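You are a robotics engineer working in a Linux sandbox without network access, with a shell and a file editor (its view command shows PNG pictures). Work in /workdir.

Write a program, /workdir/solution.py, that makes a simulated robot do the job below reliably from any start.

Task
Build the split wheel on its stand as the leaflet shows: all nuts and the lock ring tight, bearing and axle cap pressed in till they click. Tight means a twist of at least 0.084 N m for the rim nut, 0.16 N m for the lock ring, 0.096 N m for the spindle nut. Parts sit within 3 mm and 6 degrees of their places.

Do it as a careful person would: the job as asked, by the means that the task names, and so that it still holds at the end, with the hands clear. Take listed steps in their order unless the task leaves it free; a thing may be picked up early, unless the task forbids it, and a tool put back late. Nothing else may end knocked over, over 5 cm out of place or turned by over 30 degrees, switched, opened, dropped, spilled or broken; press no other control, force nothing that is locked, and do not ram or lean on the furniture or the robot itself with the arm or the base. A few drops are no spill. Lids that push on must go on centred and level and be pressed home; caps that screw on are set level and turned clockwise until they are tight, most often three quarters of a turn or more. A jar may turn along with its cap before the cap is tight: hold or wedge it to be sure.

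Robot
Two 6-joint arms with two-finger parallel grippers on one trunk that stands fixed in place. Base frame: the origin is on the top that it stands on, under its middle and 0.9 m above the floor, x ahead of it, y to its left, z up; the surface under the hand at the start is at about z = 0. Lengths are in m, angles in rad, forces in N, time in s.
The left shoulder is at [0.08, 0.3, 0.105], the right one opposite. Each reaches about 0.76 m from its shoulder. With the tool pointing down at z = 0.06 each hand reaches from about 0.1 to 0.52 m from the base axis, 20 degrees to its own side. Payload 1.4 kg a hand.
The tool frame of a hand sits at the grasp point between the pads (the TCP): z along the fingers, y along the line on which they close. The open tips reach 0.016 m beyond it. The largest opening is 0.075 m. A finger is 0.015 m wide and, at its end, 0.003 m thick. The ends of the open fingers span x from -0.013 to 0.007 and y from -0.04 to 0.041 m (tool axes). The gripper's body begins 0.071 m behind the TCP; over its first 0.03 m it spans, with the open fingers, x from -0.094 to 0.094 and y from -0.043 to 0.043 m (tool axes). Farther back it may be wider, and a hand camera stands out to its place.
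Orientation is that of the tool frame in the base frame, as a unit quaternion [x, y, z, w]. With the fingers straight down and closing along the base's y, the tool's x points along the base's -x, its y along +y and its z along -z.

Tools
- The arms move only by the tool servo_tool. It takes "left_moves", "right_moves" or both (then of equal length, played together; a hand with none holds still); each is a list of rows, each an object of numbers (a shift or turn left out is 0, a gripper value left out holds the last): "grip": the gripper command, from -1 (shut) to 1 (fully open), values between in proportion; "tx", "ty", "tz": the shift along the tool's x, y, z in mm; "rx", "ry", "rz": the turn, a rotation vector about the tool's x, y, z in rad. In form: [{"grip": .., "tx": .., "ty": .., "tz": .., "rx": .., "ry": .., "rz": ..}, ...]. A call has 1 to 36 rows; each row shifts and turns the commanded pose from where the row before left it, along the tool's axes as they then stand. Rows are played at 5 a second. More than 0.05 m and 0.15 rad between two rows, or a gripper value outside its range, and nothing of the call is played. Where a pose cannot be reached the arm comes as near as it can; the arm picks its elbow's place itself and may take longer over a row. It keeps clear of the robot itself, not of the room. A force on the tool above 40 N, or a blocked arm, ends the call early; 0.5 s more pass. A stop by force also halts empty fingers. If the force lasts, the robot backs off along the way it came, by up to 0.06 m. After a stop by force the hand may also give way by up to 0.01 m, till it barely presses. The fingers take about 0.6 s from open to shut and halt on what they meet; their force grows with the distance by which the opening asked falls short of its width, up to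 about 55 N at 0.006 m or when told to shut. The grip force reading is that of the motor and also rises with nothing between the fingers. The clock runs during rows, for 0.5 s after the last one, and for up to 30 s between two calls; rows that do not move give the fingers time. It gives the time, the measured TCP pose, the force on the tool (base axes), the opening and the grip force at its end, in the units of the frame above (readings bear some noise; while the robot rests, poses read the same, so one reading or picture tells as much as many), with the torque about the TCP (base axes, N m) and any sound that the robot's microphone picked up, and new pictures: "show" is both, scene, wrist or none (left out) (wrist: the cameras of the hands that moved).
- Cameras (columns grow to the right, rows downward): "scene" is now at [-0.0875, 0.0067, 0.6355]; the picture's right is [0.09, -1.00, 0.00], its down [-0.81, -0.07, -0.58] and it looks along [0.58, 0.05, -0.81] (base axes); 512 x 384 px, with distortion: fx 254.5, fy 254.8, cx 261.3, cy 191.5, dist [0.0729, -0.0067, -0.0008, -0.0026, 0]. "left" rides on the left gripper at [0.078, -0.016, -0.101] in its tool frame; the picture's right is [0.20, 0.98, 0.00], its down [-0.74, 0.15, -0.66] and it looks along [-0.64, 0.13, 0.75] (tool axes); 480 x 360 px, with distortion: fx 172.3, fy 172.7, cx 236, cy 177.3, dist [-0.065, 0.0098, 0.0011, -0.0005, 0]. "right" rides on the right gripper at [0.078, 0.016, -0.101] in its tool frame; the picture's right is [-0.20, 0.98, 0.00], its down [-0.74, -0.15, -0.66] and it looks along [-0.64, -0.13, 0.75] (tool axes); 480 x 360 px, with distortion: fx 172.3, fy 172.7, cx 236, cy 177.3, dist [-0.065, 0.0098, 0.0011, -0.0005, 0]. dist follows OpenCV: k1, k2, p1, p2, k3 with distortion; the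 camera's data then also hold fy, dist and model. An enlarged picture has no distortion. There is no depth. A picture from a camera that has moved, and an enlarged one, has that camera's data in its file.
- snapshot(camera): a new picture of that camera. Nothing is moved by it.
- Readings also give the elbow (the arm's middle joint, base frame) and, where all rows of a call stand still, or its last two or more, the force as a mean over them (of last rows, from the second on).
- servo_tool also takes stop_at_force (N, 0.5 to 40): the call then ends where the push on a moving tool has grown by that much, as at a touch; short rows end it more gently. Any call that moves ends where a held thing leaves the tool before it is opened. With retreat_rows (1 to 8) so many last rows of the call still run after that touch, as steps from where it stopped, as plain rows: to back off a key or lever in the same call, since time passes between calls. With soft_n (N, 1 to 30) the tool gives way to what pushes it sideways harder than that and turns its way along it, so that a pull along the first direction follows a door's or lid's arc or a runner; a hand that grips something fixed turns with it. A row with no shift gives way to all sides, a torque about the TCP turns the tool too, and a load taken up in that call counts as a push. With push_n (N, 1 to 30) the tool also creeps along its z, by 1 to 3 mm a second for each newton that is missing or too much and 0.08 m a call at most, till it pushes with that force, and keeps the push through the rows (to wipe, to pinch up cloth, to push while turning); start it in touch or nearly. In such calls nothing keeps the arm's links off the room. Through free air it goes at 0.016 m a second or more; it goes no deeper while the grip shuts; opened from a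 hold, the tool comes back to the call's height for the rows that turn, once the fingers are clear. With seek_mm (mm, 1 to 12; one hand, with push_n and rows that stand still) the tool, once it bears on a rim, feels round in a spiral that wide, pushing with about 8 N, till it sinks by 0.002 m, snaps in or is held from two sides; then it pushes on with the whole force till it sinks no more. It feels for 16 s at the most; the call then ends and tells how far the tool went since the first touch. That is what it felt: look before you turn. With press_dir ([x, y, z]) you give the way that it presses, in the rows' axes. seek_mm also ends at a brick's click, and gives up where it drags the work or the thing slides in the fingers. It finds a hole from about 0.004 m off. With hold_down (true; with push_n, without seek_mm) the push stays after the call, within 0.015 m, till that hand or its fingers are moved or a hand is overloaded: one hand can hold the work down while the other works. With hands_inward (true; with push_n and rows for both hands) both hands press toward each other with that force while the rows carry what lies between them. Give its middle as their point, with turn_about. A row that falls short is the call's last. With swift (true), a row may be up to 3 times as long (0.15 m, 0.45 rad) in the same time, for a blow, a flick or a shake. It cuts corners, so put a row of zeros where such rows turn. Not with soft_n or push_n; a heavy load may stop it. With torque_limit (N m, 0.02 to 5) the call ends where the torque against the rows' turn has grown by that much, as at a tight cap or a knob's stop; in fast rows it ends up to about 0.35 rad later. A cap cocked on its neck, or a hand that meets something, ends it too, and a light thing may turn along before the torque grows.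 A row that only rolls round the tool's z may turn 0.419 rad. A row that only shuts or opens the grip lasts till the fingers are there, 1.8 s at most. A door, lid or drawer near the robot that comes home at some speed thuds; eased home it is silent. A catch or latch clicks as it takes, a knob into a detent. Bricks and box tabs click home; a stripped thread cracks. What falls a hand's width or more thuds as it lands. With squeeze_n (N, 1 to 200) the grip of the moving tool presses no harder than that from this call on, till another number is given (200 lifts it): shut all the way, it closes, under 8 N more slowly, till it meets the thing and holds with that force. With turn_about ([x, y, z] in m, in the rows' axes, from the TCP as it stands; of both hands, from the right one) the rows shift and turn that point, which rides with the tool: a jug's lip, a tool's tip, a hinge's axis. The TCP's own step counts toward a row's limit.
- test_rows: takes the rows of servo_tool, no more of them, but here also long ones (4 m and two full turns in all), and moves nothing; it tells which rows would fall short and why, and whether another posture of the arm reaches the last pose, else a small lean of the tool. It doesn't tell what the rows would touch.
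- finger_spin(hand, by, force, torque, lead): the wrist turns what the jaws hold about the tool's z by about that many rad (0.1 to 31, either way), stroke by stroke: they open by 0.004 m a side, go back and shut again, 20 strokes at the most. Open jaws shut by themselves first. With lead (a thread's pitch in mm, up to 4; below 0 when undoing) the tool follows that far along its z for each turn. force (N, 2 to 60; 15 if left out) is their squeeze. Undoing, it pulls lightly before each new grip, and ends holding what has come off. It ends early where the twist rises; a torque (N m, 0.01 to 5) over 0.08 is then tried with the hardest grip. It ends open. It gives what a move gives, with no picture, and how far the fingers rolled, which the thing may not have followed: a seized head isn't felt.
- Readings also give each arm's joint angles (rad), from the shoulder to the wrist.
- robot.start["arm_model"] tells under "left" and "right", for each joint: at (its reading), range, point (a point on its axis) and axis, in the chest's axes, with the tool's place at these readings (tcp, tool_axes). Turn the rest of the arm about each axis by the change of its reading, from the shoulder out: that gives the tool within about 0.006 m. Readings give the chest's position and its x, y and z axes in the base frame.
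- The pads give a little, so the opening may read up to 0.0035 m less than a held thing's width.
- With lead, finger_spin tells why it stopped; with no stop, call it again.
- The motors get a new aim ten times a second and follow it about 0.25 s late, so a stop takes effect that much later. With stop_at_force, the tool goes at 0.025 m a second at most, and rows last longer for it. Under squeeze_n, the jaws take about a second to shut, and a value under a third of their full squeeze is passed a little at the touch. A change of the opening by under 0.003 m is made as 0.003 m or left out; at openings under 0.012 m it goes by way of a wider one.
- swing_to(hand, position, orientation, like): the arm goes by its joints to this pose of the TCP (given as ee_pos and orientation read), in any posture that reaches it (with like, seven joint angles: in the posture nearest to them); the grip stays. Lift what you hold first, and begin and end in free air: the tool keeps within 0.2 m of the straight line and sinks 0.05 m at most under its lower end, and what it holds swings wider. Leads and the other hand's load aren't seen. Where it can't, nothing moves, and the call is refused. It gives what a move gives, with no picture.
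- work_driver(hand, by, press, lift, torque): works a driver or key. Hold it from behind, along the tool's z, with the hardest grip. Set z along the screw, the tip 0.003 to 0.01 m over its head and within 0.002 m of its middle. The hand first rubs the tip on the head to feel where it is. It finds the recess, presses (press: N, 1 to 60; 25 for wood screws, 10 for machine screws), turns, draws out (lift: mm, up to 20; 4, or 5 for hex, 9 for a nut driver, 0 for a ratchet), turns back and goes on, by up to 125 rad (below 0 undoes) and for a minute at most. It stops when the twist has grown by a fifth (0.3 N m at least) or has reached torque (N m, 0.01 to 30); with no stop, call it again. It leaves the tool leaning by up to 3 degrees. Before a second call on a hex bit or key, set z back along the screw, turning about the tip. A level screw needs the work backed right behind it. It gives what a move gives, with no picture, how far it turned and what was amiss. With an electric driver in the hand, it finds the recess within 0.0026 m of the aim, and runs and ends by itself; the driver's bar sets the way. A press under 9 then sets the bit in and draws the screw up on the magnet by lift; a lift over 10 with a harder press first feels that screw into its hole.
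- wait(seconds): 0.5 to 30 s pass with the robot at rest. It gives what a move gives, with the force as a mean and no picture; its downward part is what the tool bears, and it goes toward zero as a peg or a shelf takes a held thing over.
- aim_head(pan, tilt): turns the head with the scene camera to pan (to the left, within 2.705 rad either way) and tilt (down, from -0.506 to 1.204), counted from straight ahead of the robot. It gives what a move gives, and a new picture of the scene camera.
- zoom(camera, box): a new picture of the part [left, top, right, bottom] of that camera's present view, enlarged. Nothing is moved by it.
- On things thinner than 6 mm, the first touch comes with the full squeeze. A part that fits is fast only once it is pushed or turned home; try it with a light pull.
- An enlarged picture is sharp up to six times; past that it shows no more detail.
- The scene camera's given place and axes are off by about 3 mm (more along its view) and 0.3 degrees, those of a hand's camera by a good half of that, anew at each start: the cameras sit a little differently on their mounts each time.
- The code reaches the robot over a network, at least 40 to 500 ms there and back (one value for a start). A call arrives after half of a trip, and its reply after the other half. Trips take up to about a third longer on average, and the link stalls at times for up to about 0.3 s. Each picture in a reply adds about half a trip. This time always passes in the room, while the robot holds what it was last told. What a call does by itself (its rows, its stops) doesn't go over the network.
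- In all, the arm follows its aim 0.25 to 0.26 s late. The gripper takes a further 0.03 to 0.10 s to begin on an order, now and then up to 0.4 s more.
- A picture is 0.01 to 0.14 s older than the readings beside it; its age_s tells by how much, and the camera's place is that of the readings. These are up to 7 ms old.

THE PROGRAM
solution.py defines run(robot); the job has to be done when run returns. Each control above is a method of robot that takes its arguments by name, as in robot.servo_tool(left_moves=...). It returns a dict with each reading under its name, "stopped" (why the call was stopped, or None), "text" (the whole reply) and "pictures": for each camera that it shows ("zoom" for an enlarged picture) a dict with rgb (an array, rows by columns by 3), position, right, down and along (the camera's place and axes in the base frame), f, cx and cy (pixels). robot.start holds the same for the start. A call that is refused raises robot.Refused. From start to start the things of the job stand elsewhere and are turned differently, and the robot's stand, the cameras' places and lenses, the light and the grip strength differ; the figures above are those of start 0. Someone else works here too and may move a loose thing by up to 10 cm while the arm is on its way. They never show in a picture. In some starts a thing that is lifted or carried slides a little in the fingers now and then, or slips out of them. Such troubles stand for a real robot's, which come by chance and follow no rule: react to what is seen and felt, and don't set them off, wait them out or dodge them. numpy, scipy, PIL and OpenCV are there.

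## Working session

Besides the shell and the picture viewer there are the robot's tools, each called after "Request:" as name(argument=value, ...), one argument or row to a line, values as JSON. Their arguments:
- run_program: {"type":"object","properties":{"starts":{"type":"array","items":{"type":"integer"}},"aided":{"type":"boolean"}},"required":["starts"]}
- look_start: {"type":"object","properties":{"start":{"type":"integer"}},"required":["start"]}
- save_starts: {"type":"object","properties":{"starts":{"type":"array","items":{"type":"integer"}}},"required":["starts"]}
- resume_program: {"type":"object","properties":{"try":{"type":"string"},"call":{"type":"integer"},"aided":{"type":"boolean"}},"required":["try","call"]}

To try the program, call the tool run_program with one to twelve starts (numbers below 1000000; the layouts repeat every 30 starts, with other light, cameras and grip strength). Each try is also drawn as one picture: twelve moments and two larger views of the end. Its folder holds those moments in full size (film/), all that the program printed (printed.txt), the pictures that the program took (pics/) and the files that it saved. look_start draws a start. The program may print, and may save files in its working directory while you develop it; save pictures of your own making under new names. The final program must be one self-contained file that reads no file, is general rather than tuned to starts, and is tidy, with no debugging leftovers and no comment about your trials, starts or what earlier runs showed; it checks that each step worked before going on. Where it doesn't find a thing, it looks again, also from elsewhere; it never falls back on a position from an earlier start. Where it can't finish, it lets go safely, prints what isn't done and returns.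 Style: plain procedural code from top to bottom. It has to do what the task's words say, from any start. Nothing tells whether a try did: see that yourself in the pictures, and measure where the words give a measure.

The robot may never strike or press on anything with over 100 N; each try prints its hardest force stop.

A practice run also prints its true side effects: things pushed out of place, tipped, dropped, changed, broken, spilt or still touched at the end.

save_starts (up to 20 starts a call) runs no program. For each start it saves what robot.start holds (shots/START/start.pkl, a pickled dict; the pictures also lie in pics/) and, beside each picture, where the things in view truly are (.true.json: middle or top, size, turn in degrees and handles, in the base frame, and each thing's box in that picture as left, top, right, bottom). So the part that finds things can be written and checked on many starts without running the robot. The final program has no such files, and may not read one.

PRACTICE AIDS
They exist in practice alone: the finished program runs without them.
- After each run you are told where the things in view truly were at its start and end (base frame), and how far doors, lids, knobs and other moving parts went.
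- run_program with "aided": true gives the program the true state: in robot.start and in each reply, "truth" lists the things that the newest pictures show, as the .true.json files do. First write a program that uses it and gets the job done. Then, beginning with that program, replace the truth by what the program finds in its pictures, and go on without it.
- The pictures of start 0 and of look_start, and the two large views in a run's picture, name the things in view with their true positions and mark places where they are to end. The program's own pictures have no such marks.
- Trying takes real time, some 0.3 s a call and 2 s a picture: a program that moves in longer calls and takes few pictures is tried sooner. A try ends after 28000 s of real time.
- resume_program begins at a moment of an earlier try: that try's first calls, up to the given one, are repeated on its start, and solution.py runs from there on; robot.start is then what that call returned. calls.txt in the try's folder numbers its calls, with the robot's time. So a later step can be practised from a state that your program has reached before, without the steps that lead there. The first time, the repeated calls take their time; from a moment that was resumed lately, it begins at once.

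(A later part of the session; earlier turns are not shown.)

Request:
run_program(
  starts=[0,1,2,3,4,5,6,7,8,9,10,11],
  aided=true,
)

```text
start 0: the program ran to its end; ended at 491 s after 276 calls; force stops 0; side effects: none; picture: runs/015_start0/film.png
truly, at the start (base frame, m): solid tyre middle [0.324, 0.294, 0.028], turned -90.0 degrees; outer rim middle [0.352, -0.178, 0.019], turned -90.0 degrees; rim washer middle [0.272, 0.422, 0.019], turned -90.0 degrees; rim washer middle [0.312, 0.422, 0.019], turned -90.0 degrees; rim washer middle [0.352, 0.422, 0.019], turned -90.0 degrees; disc spacer middle [0.244, -0.01, 0.013], turned -90.0 degrees; brake rotor middle [0.262, -0.279, 0.024], turned -90.0 degrees; spacer tube middle [0.24, -0.158, 0.028], turned -90.0 degrees; axle spacer middle [0.308, -0.07, 0.014], turned -90.0 degrees; wide washer middle [0.23, 0.176, 0.02], turned -90.0 degrees; rim nut middle [0.36, -0.018, 0.014], turned -90.0 degrees; rim nut middle [0.36, -0.062, 0.014], turned -90.0 degrees; rim nut middle [0.402, -0.018, 0.014], turned -90.0 degrees; rim nut middle [0.402, -0.062, 0.014], turned -90.0 degrees; lock ring middle [0.244, -0.08, 0.014], turned -90.0 degrees; hub bearing middle [0.308, -0.022, 0.013], turned -90.0 degrees
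truly, at the end (base frame, m): solid tyre middle [0.315, 0.092, 0.047], turned -167.0 degrees; outer rim middle [0.352, -0.178, 0.019], turned -90.0 degrees; rim washer middle [0.272, 0.422, 0.019], turned -90.0 degrees; rim washer middle [0.312, 0.422, 0.019], turned -90.0 degrees; rim washer middle [0.352, 0.422, 0.019], turned -90.0 degrees; rim washer middle [0.392, 0.422, 0.019], turned -90.0 degrees; disc spacer middle [0.244, -0.01, 0.013], turned -90.0 degrees; brake rotor middle [0.262, -0.279, 0.024], turned -90.0 degrees; spacer tube middle [0.24, -0.158, 0.028], turned -90.0 degrees; axle spacer middle [0.312, -0.047, 0.014], turned 122.0 degrees; wide washer middle [0.23, 0.176, 0.02], turned -90.0 degrees; rim nut middle [0.402, -0.018, 0.014], turned -90.0 degrees; lock ring middle [0.244, -0.08, 0.014], turned -90.0 degrees; spindle nut middle [0.212, 0.072, 0.014], turned -90.0 degrees; axle cap middle [0.402, 0.186, 0.016], turned -90.0 degrees; inner rim middle [0.314, 0.092, 0.075], turned -90.0 degrees
204 Job B? failed: the hub bearing is nowhere to be seen
lution.py", line 2342, in ask
    if D.time>LIMIT+60: raise Late()
                        ^^^^^^^^^^^^
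<run_path>.Late

end 276 491.2

start 1: the program ran to its end; ended at 498 s after 288 calls; force stops 0; side effects: none; picture: runs/015_start1/film.png
truly, at the start (base frame, m): solid tyre middle [0.324, 0.294, 0.028], turned -90.0 degrees; outer rim middle [0.352, -0.178, 0.019], turned -90.0 degrees; rim washer middle [0.272, 0.422, 0.019], turned -90.0 degrees; rim washer middle [0.312, 0.422, 0.019], turned -90.0 degrees; rim washer middle [0.352, 0.422, 0.019], turned -90.0 degrees; disc spacer middle [0.244, -0.01, 0.013], turned -90.0 degrees; brake rotor middle [0.262, -0.279, 0.024], turned -90.0 degrees; spacer tube middle [0.24, -0.158, 0.028], turned -90.0 degrees; axle spacer middle [0.308, -0.07, 0.014], turned -90.0 degrees; wide washer middle [0.23, 0.176, 0.02], turned -90.0 degrees; rim nut middle [0.36, -0.018, 0.014], turned -90.0 degrees; rim nut middle [0.36, -0.062, 0.014], turned -90.0 degrees; rim nut middle [0.402, -0.018, 0.014], turned -90.0 degrees; rim nut middle [0.402, -0.062, 0.014], turned -90.0 degrees; lock ring middle [0.244, -0.08, 0.014], turned -90.0 degrees; hub bearing middle [0.308, -0.022, 0.013], turned -90.0 degrees
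truly, at the end (base frame, m): solid tyre middle [0.314, 0.093, 0.047], turned -87.0 degrees; outer rim middle [0.352, -0.178, 0.019], turned -90.0 degrees; rim washer middle [0.272, 0.422, 0.019], turned -90.0 degrees; rim washer middle [0.312, 0.422, 0.019], turned -90.0 degrees; rim washer middle [0.352, 0.422, 0.019], turned -90.0 degrees; rim washer middle [0.392, 0.422, 0.019], turned -90.0 degrees; disc spacer middle [0.244, -0.01, 0.013], turned -90.0 degrees; brake rotor middle [0.262, -0.279, 0.024], turned -90.0 degrees; spacer tube middle [0.24, -0.158, 0.028], turned -90.0 degrees; wide washer middle [0.23, 0.176, 0.02], turned -90.0 degrees; rim nut middle [0.404, -0.018, 0.014], turned -94.0 degrees; lock ring middle [0.244, -0.08, 0.014], turned -90.0 degrees; hub bearing middle [0.308, -0.022, 0.013], turned -90.0 degrees; spindle nut middle [0.219, 0.114, 0.014], turned -90.0 degrees; axle cap middle [0.364, 0.18, 0.016], turned -150.0 degrees; wheel leaflet middle [0.482, 0.03, 0.149], turned -90.0 degrees
225 Job n? failed: the rim nut is nowhere to be seen
lution.py", line 2342, in ask
    if D.time>LIMIT+60: raise Late()
                        ^^^^^^^^^^^^
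<run_path>.Late

end 288 497.6

start 2: the program ran to its end; ended at 274 s after 131 calls; force stops 0; side effects: wheel disc spacer is still touched; picture: runs/015_start2/film.png
truly, at the start (base frame, m): solid tyre middle [0.324, 0.294, 0.028], turned -90.0 degrees; outer rim middle [0.352, -0.178, 0.019], turned -90.0 degrees; rim washer middle [0.272, 0.422, 0.019], turned -90.0 degrees; rim washer middle [0.312, 0.422, 0.019], turned -90.0 degrees; rim washer middle [0.352, 0.422, 0.019], turned -90.0 degrees; rim washer middle [0.392, 0.422, 0.019], turned -90.0 degrees; disc spacer middle [0.244, -0.01, 0.013], turned -90.0 degrees; brake rotor middle [0.262, -0.279, 0.024], turned -90.0 degrees; spacer tube middle [0.24, -0.158, 0.028], turned -90.0 degrees; axle spacer middle [0.308, -0.07, 0.014], turned -90.0 degrees; wide washer middle [0.23, 0.176, 0.02], turned -90.0 degrees; rim nut middle [0.36, -0.062, 0.014], turned -90.0 degrees; rim nut middle [0.402, -0.018, 0.014], turned -90.0 degrees; rim nut middle [0.402, -0.062, 0.014], turned -90.0 degrees; lock ring middle [0.244, -0.08, 0.014], turned -90.0 degrees; hub bearing middle [0.308, -0.022, 0.013], turned -90.0 degrees
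truly, at the end (base frame, m): solid tyre middle [0.314, 0.093, 0.047], turned -121.0 degrees; outer rim middle [0.352, -0.178, 0.019], turned -90.0 degrees; rim washer middle [0.272, 0.422, 0.019], turned -90.0 degrees; rim washer middle [0.312, 0.422, 0.019], turned -90.0 degrees; rim washer middle [0.352, 0.422, 0.019], turned -90.0 degrees; rim washer middle [0.392, 0.422, 0.019], turned -90.0 degrees; disc spacer middle [0.212, 0.001, 0.183], turned -105.0 degrees; brake rotor middle [0.262, -0.279, 0.024], turned -90.0 degrees; spacer tube middle [0.24, -0.158, 0.028], turned -90.0 degrees; axle spacer middle [0.308, -0.07, 0.014], turned -90.0 degrees; wide washer middle [0.23, 0.176, 0.02], turned -90.0 degrees; rim nut middle [0.36, -0.018, 0.014], turned -90.0 degrees; rim nut middle [0.36, -0.062, 0.014], turned -90.0 degrees; rim nut middle [0.402, -0.018, 0.014], turned -90.0 degrees; rim nut middle [0.267, 0.173, 0.014], turned -29.0 degrees; lock ring middle [0.244, -0.08, 0.014], turned -90.0 degrees
128 Job D? failed: the disc spacer could not be fitted
end 131 273.9

start 3: the program ran to its end; ended at 508 s after 273 calls; force stops 0; side effects: none; picture: runs/015_start3/film.png
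truly, at the start (base frame, m): solid tyre middle [0.324, 0.294, 0.028], turned -90.0 degrees; outer rim middle [0.352, -0.178, 0.019], turned -90.0 degrees; rim washer middle [0.272, 0.422, 0.019], turned -90.0 degrees; rim washer middle [0.312, 0.422, 0.019], turned -90.0 degrees; rim washer middle [0.352, 0.422, 0.019], turned -90.0 degrees; disc spacer middle [0.244, -0.01, 0.013], turned -90.0 degrees; brake rotor middle [0.262, -0.279, 0.024], turned -90.0 degrees; spacer tube middle [0.24, -0.158, 0.028], turned -90.0 degrees; axle spacer middle [0.308, -0.07, 0.014], turned -90.0 degrees; wide washer middle [0.23, 0.176, 0.02], turned -90.0 degrees; rim nut middle [0.36, -0.062, 0.014], turned -90.0 degrees; rim nut middle [0.402, -0.018, 0.014], turned -90.0 degrees; rim nut middle [0.402, -0.062, 0.014], turned -90.0 degrees; lock ring middle [0.244, -0.08, 0.014], turned -90.0 degrees; hub bearing middle [0.308, -0.022, 0.013], turned -90.0 degrees; spindle nut middle [0.219, 0.114, 0.014], turned -90.0 degrees
truly, at the end (base frame, m): solid tyre middle [0.314, 0.092, 0.047], turned -87.0 degrees; outer rim middle [0.352, -0.178, 0.019], turned -90.0 degrees; rim washer middle [0.272, 0.422, 0.019], turned -90.0 degrees; rim washer middle [0.335, -0.008, 0.01], turned 115.0 degrees; rim washer middle [0.352, 0.422, 0.019], turned -90.0 degrees; rim washer middle [0.392, 0.422, 0.019], turned -90.0 degrees; disc spacer middle [0.244, -0.01, 0.013], turned -90.0 degrees; brake rotor middle [0.262, -0.279, 0.024], turned -90.0 degrees; spacer tube middle [0.24, -0.158, 0.028], turned -90.0 degrees; axle spacer middle [0.374, 0.216, 0.014], turned 112.0 degrees; wide washer middle [0.23, 0.176, 0.02], turned -90.0 degrees; rim nut middle [0.402, -0.018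, 0.014], turned -90.0 degrees; lock ring middle [0.238, -0.109, 0.014], turned -88.0 degrees; hub bearing middle [0.308, -0.022, 0.013], turned -90.0 degrees; spindle nut middle [0.221, 0.101, 0.014], turned -89.0 degrees; axle cap middle [0.402, 0.186, 0.016], turned -90.0 degrees
191 Job w? failed: the rim washer is nowhere to be seen
lution.py", line 2342, in ask
    if D.time>LIMIT+60: raise Late()
                        ^^^^^^^^^^^^
<run_path>.Late

end 273 507.6

start 4: the program ran to its end; ended at 472 s after 223 calls; force stops 0; side effects: none; picture: runs/015_start4/film.png
truly, at the start (base frame, m): solid tyre middle [0.324, 0.294, 0.028], turned -90.0 degrees; outer rim middle [0.352, -0.178, 0.019], turned -90.0 degrees; rim washer middle [0.272, 0.422, 0.019], turned -90.0 degrees; rim washer middle [0.312, 0.422, 0.019], turned -90.0 degrees; rim washer middle [0.352, 0.422, 0.019], turned -90.0 degrees; rim washer middle [0.392, 0.422, 0.019], turned -90.0 degrees; disc spacer middle [0.244, -0.01, 0.013], turned -90.0 degrees; brake rotor middle [0.262, -0.279, 0.024], turned -90.0 degrees; spacer tube middle [0.24, -0.158, 0.028], turned -90.0 degrees; axle spacer middle [0.308, -0.07, 0.014], turned -90.0 degrees; wide washer middle [0.23, 0.176, 0.02], turned -90.0 degrees; rim nut middle [0.36, -0.062, 0.014], turned -90.0 degrees; rim nut middle [0.402, -0.018, 0.014], turned -90.0 degrees; rim nut middle [0.402, -0.062, 0.014], turned -90.0 degrees; lock ring middle [0.244, -0.08, 0.014], turned -90.0 degrees; hub bearing middle [0.308, -0.022, 0.013], turned -90.0 degrees
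truly, at the end (base frame, m): solid tyre middle [0.313, 0.092, 0.047], turned -121.0 degrees; outer rim middle [0.352, -0.178, 0.019], turned -90.0 degrees; rim washer middle [0.272, 0.422, 0.019], turned -90.0 degrees; rim washer middle [0.312, 0.422, 0.019], turned -90.0 degrees; rim washer middle [0.352, 0.422, 0.019], turned -90.0 degrees; rim washer middle [0.392, 0.422, 0.019], turned -90.0 degrees; disc spacer middle [0.244, -0.01, 0.013], turned -90.0 degrees; brake rotor middle [0.262, -0.279, 0.024], turned -90.0 degrees; spacer tube middle [0.24, -0.158, 0.028], turned -90.0 degrees; axle spacer middle [0.308, -0.07, 0.014], turned -90.0 degrees; wide washer middle [0.23, 0.176, 0.02], turned -90.0 degrees; rim nut middle [0.36, -0.062, 0.014], turned -90.0 degrees; rim nut middle [0.402, -0.018, 0.014], turned -90.0 degrees; rim nut middle [0.402, -0.062, 0.014], turned -90.0 degrees; lock ring middle [0.357, 0.236, 0.014], turned 174.0 degrees; hub bearing middle [0.256, 0.22, 0.013], turned -138.0 degrees
end 223 471.6

start 5: the program ran to its end; ended at 398 s after 224 calls; force stops 0; side effects: wheel rim was dropped, not set down; wheel tyre was dropped, not set down; picture: runs/015_start5/film.png
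truly, at the start (base frame, m): solid tyre middle [0.324, 0.294, 0.028], turned -90.0 degrees; outer rim middle [0.352, -0.178, 0.019], turned -90.0 degrees; rim washer middle [0.272, 0.422, 0.019], turned -90.0 degrees; rim washer middle [0.312, 0.422, 0.019], turned -90.0 degrees; rim washer middle [0.352, 0.422, 0.019], turned -90.0 degrees; disc spacer middle [0.244, -0.01, 0.013], turned -90.0 degrees; brake rotor middle [0.262, -0.279, 0.024], turned -90.0 degrees; spacer tube middle [0.24, -0.158, 0.028], turned -90.0 degrees; axle spacer middle [0.308, -0.07, 0.014], turned -90.0 degrees; wide washer middle [0.23, 0.176, 0.02], turned -90.0 degrees; rim nut middle [0.36, -0.062, 0.014], turned -90.0 degrees; rim nut middle [0.402, -0.018, 0.014], turned -90.0 degrees; rim nut middle [0.402, -0.062, 0.014], turned -90.0 degrees; lock ring middle [0.244, -0.08, 0.014], turned -90.0 degrees; hub bearing middle [0.308, -0.022, 0.013], turned -90.0 degrees; spindle nut middle [0.219, 0.114, 0.014], turned -90.0 degrees
truly, at the end (base frame, m): solid tyre middle [0.313, 0.093, 0.047], turned -122.0 degrees; outer rim middle [0.313, 0.092, 0.069], turned -90.0 degrees; rim washer middle [0.272, 0.422, 0.019], turned -90.0 degrees; rim washer middle [0.312, 0.422, 0.019], turned -90.0 degrees; rim washer middle [0.352, 0.422, 0.019], turned -90.0 degrees; disc spacer middle [0.314, 0.242, 0.013], turned -14.0 degrees; brake rotor middle [0.262, -0.279, 0.024], turned -90.0 degrees; spacer tube middle [0.24, -0.158, 0.028], turned -90.0 degrees; axle spacer middle [0.308, -0.07, 0.014], turned -90.0 degrees; wide washer middle [0.23, 0.176, 0.02], turned -90.0 degrees; rim nut middle [0.402, -0.018, 0.014], turned -90.0 degrees; lock ring middle [0.244, -0.08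, 0.014], turned -90.0 degrees; hub bearing middle [0.308, -0.022, 0.013], turned -90.0 degrees; spindle nut middle [0.235, 0.385, 0.014], turned 60.0 degrees; axle cap middle [0.402, 0.186, 0.016], turned -90.0 degrees; wheel hub bearing middle [0.26, -0.56, 0.041], slid to 0.0 (shut 0.0, open 0.007)
truly, parts that move: wheel hub bearing slides from 0 (shut) to 7 (open) mm: 0 at the start, 0 to 0 on the way, 0 at the end
end 224 397.9

start 6: the program ran to its end; ended at 481 s after 230 calls; force stops 0; side effects: wheel tube is still touched; picture: runs/015_start6/film.png
truly, at the start (base frame, m): solid tyre middle [0.324, 0.294, 0.028], turned -90.0 degrees; outer rim middle [0.352, -0.178, 0.019], turned -90.0 degrees; rim washer middle [0.272, 0.422, 0.019], turned -90.0 degrees; rim washer middle [0.312, 0.422, 0.019], turned -90.0 degrees; rim washer middle [0.352, 0.422, 0.019], turned -90.0 degrees; rim washer middle [0.392, 0.422, 0.019], turned -90.0 degrees; disc spacer middle [0.244, -0.01, 0.013], turned -90.0 degrees; brake rotor middle [0.262, -0.279, 0.024], turned -90.0 degrees; spacer tube middle [0.24, -0.158, 0.028], turned -90.0 degrees; axle spacer middle [0.308, -0.07, 0.014], turned -90.0 degrees; wide washer middle [0.23, 0.176, 0.02], turned -90.0 degrees; rim nut middle [0.36, -0.018, 0.014], turned -90.0 degrees; rim nut middle [0.36, -0.062, 0.014], turned -90.0 degrees; rim nut middle [0.402, -0.018, 0.014], turned -90.0 degrees; rim nut middle [0.402, -0.062, 0.014], turned -90.0 degrees; lock ring middle [0.244, -0.08, 0.014], turned -90.0 degrees
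truly, at the end (base frame, m): solid tyre middle [0.324, 0.294, 0.028], turned -90.0 degrees; outer rim middle [0.352, -0.178, 0.019], turned -90.0 degrees; rim washer middle [0.272, 0.422, 0.019], turned -90.0 degrees; rim washer middle [0.312, 0.422, 0.019], turned -90.0 degrees; rim washer middle [0.352, 0.422, 0.019], turned -90.0 degrees; rim washer middle [0.392, 0.422, 0.019], turned -90.0 degrees; disc spacer middle [0.244, -0.01, 0.013], turned -90.0 degrees; brake rotor middle [0.259, -0.264, 0.025], turned -86.0 degrees; spacer tube middle [0.255, -0.171, 0.168], turned -143.0 degrees; axle spacer middle [0.308, -0.07, 0.014], turned -90.0 degrees; wide washer middle [0.23, 0.176, 0.02], turned -90.0 degrees; rim nut middle [0.402, -0.018, 0.014], turned -90.0 degrees; rim nut middle [0.402, -0.062, 0.014], turned -90.0 degrees; lock ring middle [0.249, -0.083, 0.014], turned -96.0 degrees; hub bearing middle [0.308, -0.022, 0.013], turned -90.0 degrees; spindle nut middle [0.219, 0.114, 0.014], turned -90.0 degrees
109 Job O3 failed: the brake rotor is nowhere to be seen
214 The left hand could not back off: it slipped out of the fingers.
227 Job T3 failed: the spacer tube could not be fitted
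end 230 480.7

start 7: the program ran to its end; ended at 490 s after 289 calls; force stops 0; side effects: none; picture: runs/015_start7/film.png
truly, at the start (base frame, m): solid tyre middle [0.324, 0.294, 0.028], turned -90.0 degrees; outer rim middle [0.352, -0.178, 0.019], turned -90.0 degrees; rim washer middle [0.272, 0.422, 0.019], turned -90.0 degrees; rim washer middle [0.312, 0.422, 0.019], turned -90.0 degrees; rim washer middle [0.352, 0.422, 0.019], turned -90.0 degrees; rim washer middle [0.392, 0.422, 0.019], turned -90.0 degrees; disc spacer middle [0.244, -0.01, 0.013], turned -90.0 degrees; brake rotor middle [0.262, -0.279, 0.024], turned -90.0 degrees; spacer tube middle [0.24, -0.158, 0.028], turned -90.0 degrees; axle spacer middle [0.308, -0.07, 0.014], turned -90.0 degrees; wide washer middle [0.23, 0.176, 0.02], turned -90.0 degrees; rim nut middle [0.36, -0.018, 0.014], turned -90.0 degrees; rim nut middle [0.36, -0.062, 0.014], turned -90.0 degrees; rim nut middle [0.402, -0.018, 0.014], turned -90.0 degrees; rim nut middle [0.402, -0.062, 0.014], turned -90.0 degrees; lock ring middle [0.244, -0.08, 0.014], turned -90.0 degrees
truly, at the end (base frame, m): solid tyre middle [0.324, 0.294, 0.028], turned -90.0 degrees; outer rim middle [0.352, -0.178, 0.019], turned -90.0 degrees; rim washer middle [0.272, 0.422, 0.019], turned -90.0 degrees; rim washer middle [0.311, 0.423, 0.019], turned -91.0 degrees; rim washer middle [0.353, 0.422, 0.019], turned -77.0 degrees; rim washer middle [0.234, 0.384, 0.01], turned 43.0 degrees; disc spacer middle [0.244, -0.01, 0.013], turned -90.0 degrees; brake rotor middle [0.262, -0.279, 0.024], turned -90.0 degrees; spacer tube middle [0.24, -0.158, 0.028], turned -90.0 degrees; axle spacer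 middle [0.308, -0.07, 0.014], turned -90.0 degrees; wide washer middle [0.387, -0.28, 0.011], turned 29.0 degrees; rim nut middle [0.36, -0.018, 0.014], turned -90.0 degrees; rim nut middle [0.36, -0.062, 0.014], turned -90.0 degrees; rim nut middle [0.402, -0.018, 0.014], turned -90.0 degrees; rim nut middle [0.402, -0.062, 0.014], turned -90.0 degrees; lock ring middle [0.244, -0.08, 0.014], turned -90.0 degrees
lution.py", line 2342, in ask
    if D.time>LIMIT+60: raise Late()
                        ^^^^^^^^^^^^
<run_path>.Late

end 289 490.1

start 8: the program ran to its end; ended at 457 s after 240 calls; force stops 0; side effects: none; picture: runs/015_start8/film.png
truly, at the start (base frame, m): solid tyre middle [0.324, 0.294, 0.028], turned -90.0 degrees; outer rim middle [0.352, -0.178, 0.019], turned -90.0 degrees; rim washer middle [0.272, 0.422, 0.019], turned -90.0 degrees; rim washer middle [0.312, 0.422, 0.019], turned -90.0 degrees; rim washer middle [0.352, 0.422, 0.019], turned -90.0 degrees; disc spacer middle [0.244, -0.01, 0.013], turned -90.0 degrees; brake rotor middle [0.262, -0.279, 0.024], turned -90.0 degrees; spacer tube middle [0.24, -0.158, 0.028], turned -90.0 degrees; axle spacer middle [0.308, -0.07, 0.014], turned -90.0 degrees; wide washer middle [0.23, 0.176, 0.02], turned -90.0 degrees; rim nut middle [0.36, -0.062, 0.014], turned -90.0 degrees; rim nut middle [0.402, -0.018, 0.014], turned -90.0 degrees; rim nut middle [0.402, -0.062, 0.014], turned -90.0 degrees; lock ring middle [0.244, -0.08, 0.014], turned -90.0 degrees; hub bearing middle [0.308, -0.022, 0.013], turned -90.0 degrees; spindle nut middle [0.219, 0.114, 0.014], turned -90.0 degrees
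truly, at the end (base frame, m): solid tyre middle [0.313, 0.093, 0.047], turned -87.0 degrees; outer rim middle [0.352, -0.178, 0.019], turned -90.0 degrees; rim washer middle [0.272, 0.422, 0.019], turned -90.0 degrees; rim washer middle [0.312, 0.422, 0.019], turned -90.0 degrees; rim washer middle [0.352, 0.422, 0.019], turned -90.0 degrees; disc spacer middle [0.244, -0.01, 0.013], turned -90.0 degrees; brake rotor middle [0.262, -0.279, 0.024], turned -90.0 degrees; spacer tube middle [0.24, -0.158, 0.028], turned -90.0 degrees; axle spacer middle [0.308, -0.07, 0.014], turned -90.0 degrees; wide washer middle [0.23, 0.176, 0.02], turned -90.0 degrees; rim nut middle [0.31, 0.226, 0.014], turned -45.0 degrees; rim nut middle [0.421, 0.005, 0.016], turned -77.0 degrees; lock ring middle [0.244, -0.08, 0.014], turned -90.0 degrees; hub bearing middle [0.308, -0.022, 0.013], turned -90.0 degrees; spindle nut middle [0.234, 0.383, 0.014], turned 60.0 degrees; axle cap middle [0.402, 0.186, 0.016], turned -90.0 degrees
167 Job n3 failed: the rim nut is nowhere to be seen
end 240 456.9

start 9: the program ran to its end; ended at 380 s after 255 calls; force stops 0; side effects: none; picture: runs/015_start9/film.png
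truly, at the start (base frame, m): solid tyre middle [0.324, 0.294, 0.028], turned -90.0 degrees; outer rim middle [0.352, -0.178, 0.019], turned -90.0 degrees; rim washer middle [0.272, 0.422, 0.019], turned -90.0 degrees; rim washer middle [0.312, 0.422, 0.019], turned -90.0 degrees; rim washer middle [0.352, 0.422, 0.019], turned -90.0 degrees; rim washer middle [0.392, 0.422, 0.019], turned -90.0 degrees; disc spacer middle [0.244, -0.01, 0.013], turned -90.0 degrees; brake rotor middle [0.262, -0.279, 0.024], turned -90.0 degrees; spacer tube middle [0.24, -0.158, 0.028], turned -90.0 degrees; axle spacer middle [0.308, -0.07, 0.014], turned -90.0 degrees; wide washer middle [0.23, 0.176, 0.02], turned -90.0 degrees; rim nut middle [0.36, -0.018, 0.014], turned -90.0 degrees; rim nut middle [0.36, -0.062, 0.014], turned -90.0 degrees; rim nut middle [0.402, -0.018, 0.014], turned -90.0 degrees; rim nut middle [0.402, -0.062, 0.014], turned -90.0 degrees; lock ring middle [0.244, -0.08, 0.014], turned -90.0 degrees
truly, at the end (base frame, m): solid tyre middle [0.314, 0.092, 0.047], turned -121.0 degrees; outer rim middle [0.352, -0.178, 0.019], turned -90.0 degrees; rim washer middle [0.272, 0.422, 0.019], turned -90.0 degrees; rim washer middle [0.312, 0.422, 0.019], turned -90.0 degrees; rim washer middle [0.352, 0.422, 0.019], turned -90.0 degrees; rim washer middle [0.392, 0.422, 0.019], turned -90.0 degrees; disc spacer middle [0.244, -0.01, 0.013], turned -90.0 degrees; brake rotor middle [0.262, -0.279, 0.024], turned -90.0 degrees; spacer tube middle [0.24, -0.158, 0.028], turned -90.0 degrees; axle spacer middle [0.308, -0.07, 0.014], turned -90.0 degrees; wide washer middle [0.199, 0.175, 0.008], turned -87.0 degrees; rim nut middle [0.402, -0.018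, 0.014], turned -90.0 degrees; rim nut middle [0.402, -0.062, 0.014], turned -90.0 degrees; lock ring middle [0.244, -0.08, 0.014], turned -90.0 degrees; hub bearing middle [0.308, -0.022, 0.013], turned -90.0 degrees; spindle nut middle [0.234, 0.384, 0.014], turned 60.0 degrees
254 Job W3 failed: the wide washer is nowhere to be seen
end 255 379.8

start 10: the program ran to its end; ended at 367 s after 209 calls; force stops 0; side effects: none; picture: runs/015_start10/film.png
truly, at the start (base frame, m): solid tyre middle [0.324, 0.294, 0.028], turned -90.0 degrees; outer rim middle [0.352, -0.178, 0.019], turned -90.0 degrees; rim washer middle [0.272, 0.422, 0.019], turned -90.0 degrees; rim washer middle [0.312, 0.422, 0.019], turned -90.0 degrees; rim washer middle [0.352, 0.422, 0.019], turned -90.0 degrees; rim washer middle [0.392, 0.422, 0.019], turned -90.0 degrees; disc spacer middle [0.244, -0.01, 0.013], turned -90.0 degrees; brake rotor middle [0.262, -0.279, 0.024], turned -90.0 degrees; spacer tube middle [0.24, -0.158, 0.028], turned -90.0 degrees; wide washer middle [0.23, 0.176, 0.02], turned -90.0 degrees; rim nut middle [0.36, -0.018, 0.014], turned -90.0 degrees; rim nut middle [0.36, -0.062, 0.014], turned -90.0 degrees; rim nut middle [0.402, -0.018, 0.014], turned -90.0 degrees; rim nut middle [0.402, -0.062, 0.014], turned -90.0 degrees; lock ring middle [0.244, -0.08, 0.014], turned -90.0 degrees; hub bearing middle [0.308, -0.022, 0.013], turned -90.0 degrees
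truly, at the end (base frame, m): solid tyre middle [0.314, 0.092, 0.047], turned -122.0 degrees; outer rim middle [0.352, -0.178, 0.019], turned -90.0 degrees; rim washer middle [0.272, 0.422, 0.019], turned -90.0 degrees; rim washer middle [0.312, 0.422, 0.019], turned -90.0 degrees; rim washer middle [0.352, 0.422, 0.019], turned -90.0 degrees; rim washer middle [0.392, 0.422, 0.019], turned -90.0 degrees; disc spacer middle [0.244, -0.01, 0.013], turned -90.0 degrees; brake rotor middle [0.262, -0.279, 0.024], turned -90.0 degrees; spacer tube middle [0.24, -0.158, 0.028], turned -90.0 degrees; axle spacer middle [0.313, -0.048, 0.014], turned -89.0 degrees; wide washer middle [0.23, 0.176, 0.02], turned -90.0 degrees; rim nut middle [0.36, -0.018, 0.014], turned -90.0 degrees; rim nut middle [0.36, -0.062, 0.014], turned -90.0 degrees; rim nut middle [0.402, -0.018, 0.014], turned -90.0 degrees; rim nut middle [0.402, -0.062, 0.014], turned -90.0 degrees; lock ring middle [0.244, -0.08, 0.014], turned -90.0 degrees
end 209 367.0

start 11: the program ran to its end; ended at 370 s after 200 calls; force stops 0; side effects: none; picture: runs/015_start11/film.png
truly, at the start (base frame, m): solid tyre middle [0.324, 0.294, 0.028], turned -90.0 degrees; outer rim middle [0.352, -0.178, 0.019], turned -90.0 degrees; rim washer middle [0.272, 0.422, 0.019], turned -90.0 degrees; rim washer middle [0.312, 0.422, 0.019], turned -90.0 degrees; rim washer middle [0.352, 0.422, 0.019], turned -90.0 degrees; disc spacer middle [0.244, -0.01, 0.013], turned -90.0 degrees; brake rotor middle [0.262, -0.279, 0.024], turned -90.0 degrees; spacer tube middle [0.24, -0.158, 0.028], turned -90.0 degrees; axle spacer middle [0.308, -0.07, 0.014], turned -90.0 degrees;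 wide washer middle [0.23, 0.176, 0.02], turned -90.0 degrees; rim nut middle [0.36, -0.018, 0.014], turned -90.0 degrees; rim nut middle [0.36, -0.062, 0.014], turned -90.0 degrees; rim nut middle [0.402, -0.018, 0.014], turned -90.0 degrees; rim nut middle [0.402, -0.062, 0.014], turned -90.0 degrees; lock ring middle [0.244, -0.08, 0.014], turned -90.0 degrees; hub bearing middle [0.308, -0.022, 0.013], turned -90.0 degrees
truly, at the end (base frame, m): solid tyre middle [0.314, 0.092, 0.047], turned -88.0 degrees; outer rim middle [0.352, -0.178, 0.019], turned -90.0 degrees; rim washer middle [0.272, 0.422, 0.019], turned -90.0 degrees; rim washer middle [0.312, 0.422, 0.019], turned -90.0 degrees; rim washer middle [0.352, 0.422, 0.019], turned -90.0 degrees; disc spacer middle [0.244, -0.01, 0.013], turned -90.0 degrees; brake rotor middle [0.262, -0.279, 0.024], turned -90.0 degrees; spacer tube middle [0.256, 0.215, 0.028], turned 40.0 degrees; axle spacer middle [0.308, -0.07, 0.014], turned -90.0 degrees; wide washer middle [0.23, 0.176, 0.02], turned -90.0 degrees; rim nut middle [0.36, -0.018, 0.014], turned -90.0 degrees; rim nut middle [0.36, -0.062, 0.014], turned -90.0 degrees; rim nut middle [0.402, -0.018, 0.014], turned -90.0 degrees; rim nut middle [0.402, -0.062, 0.014], turned -90.0 degrees; lock ring middle [0.244, -0.08, 0.014], turned -90.0 degrees; hub bearing middle [0.308, -0.022, 0.013], turned -90.0 degrees
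end 200 369.5
```

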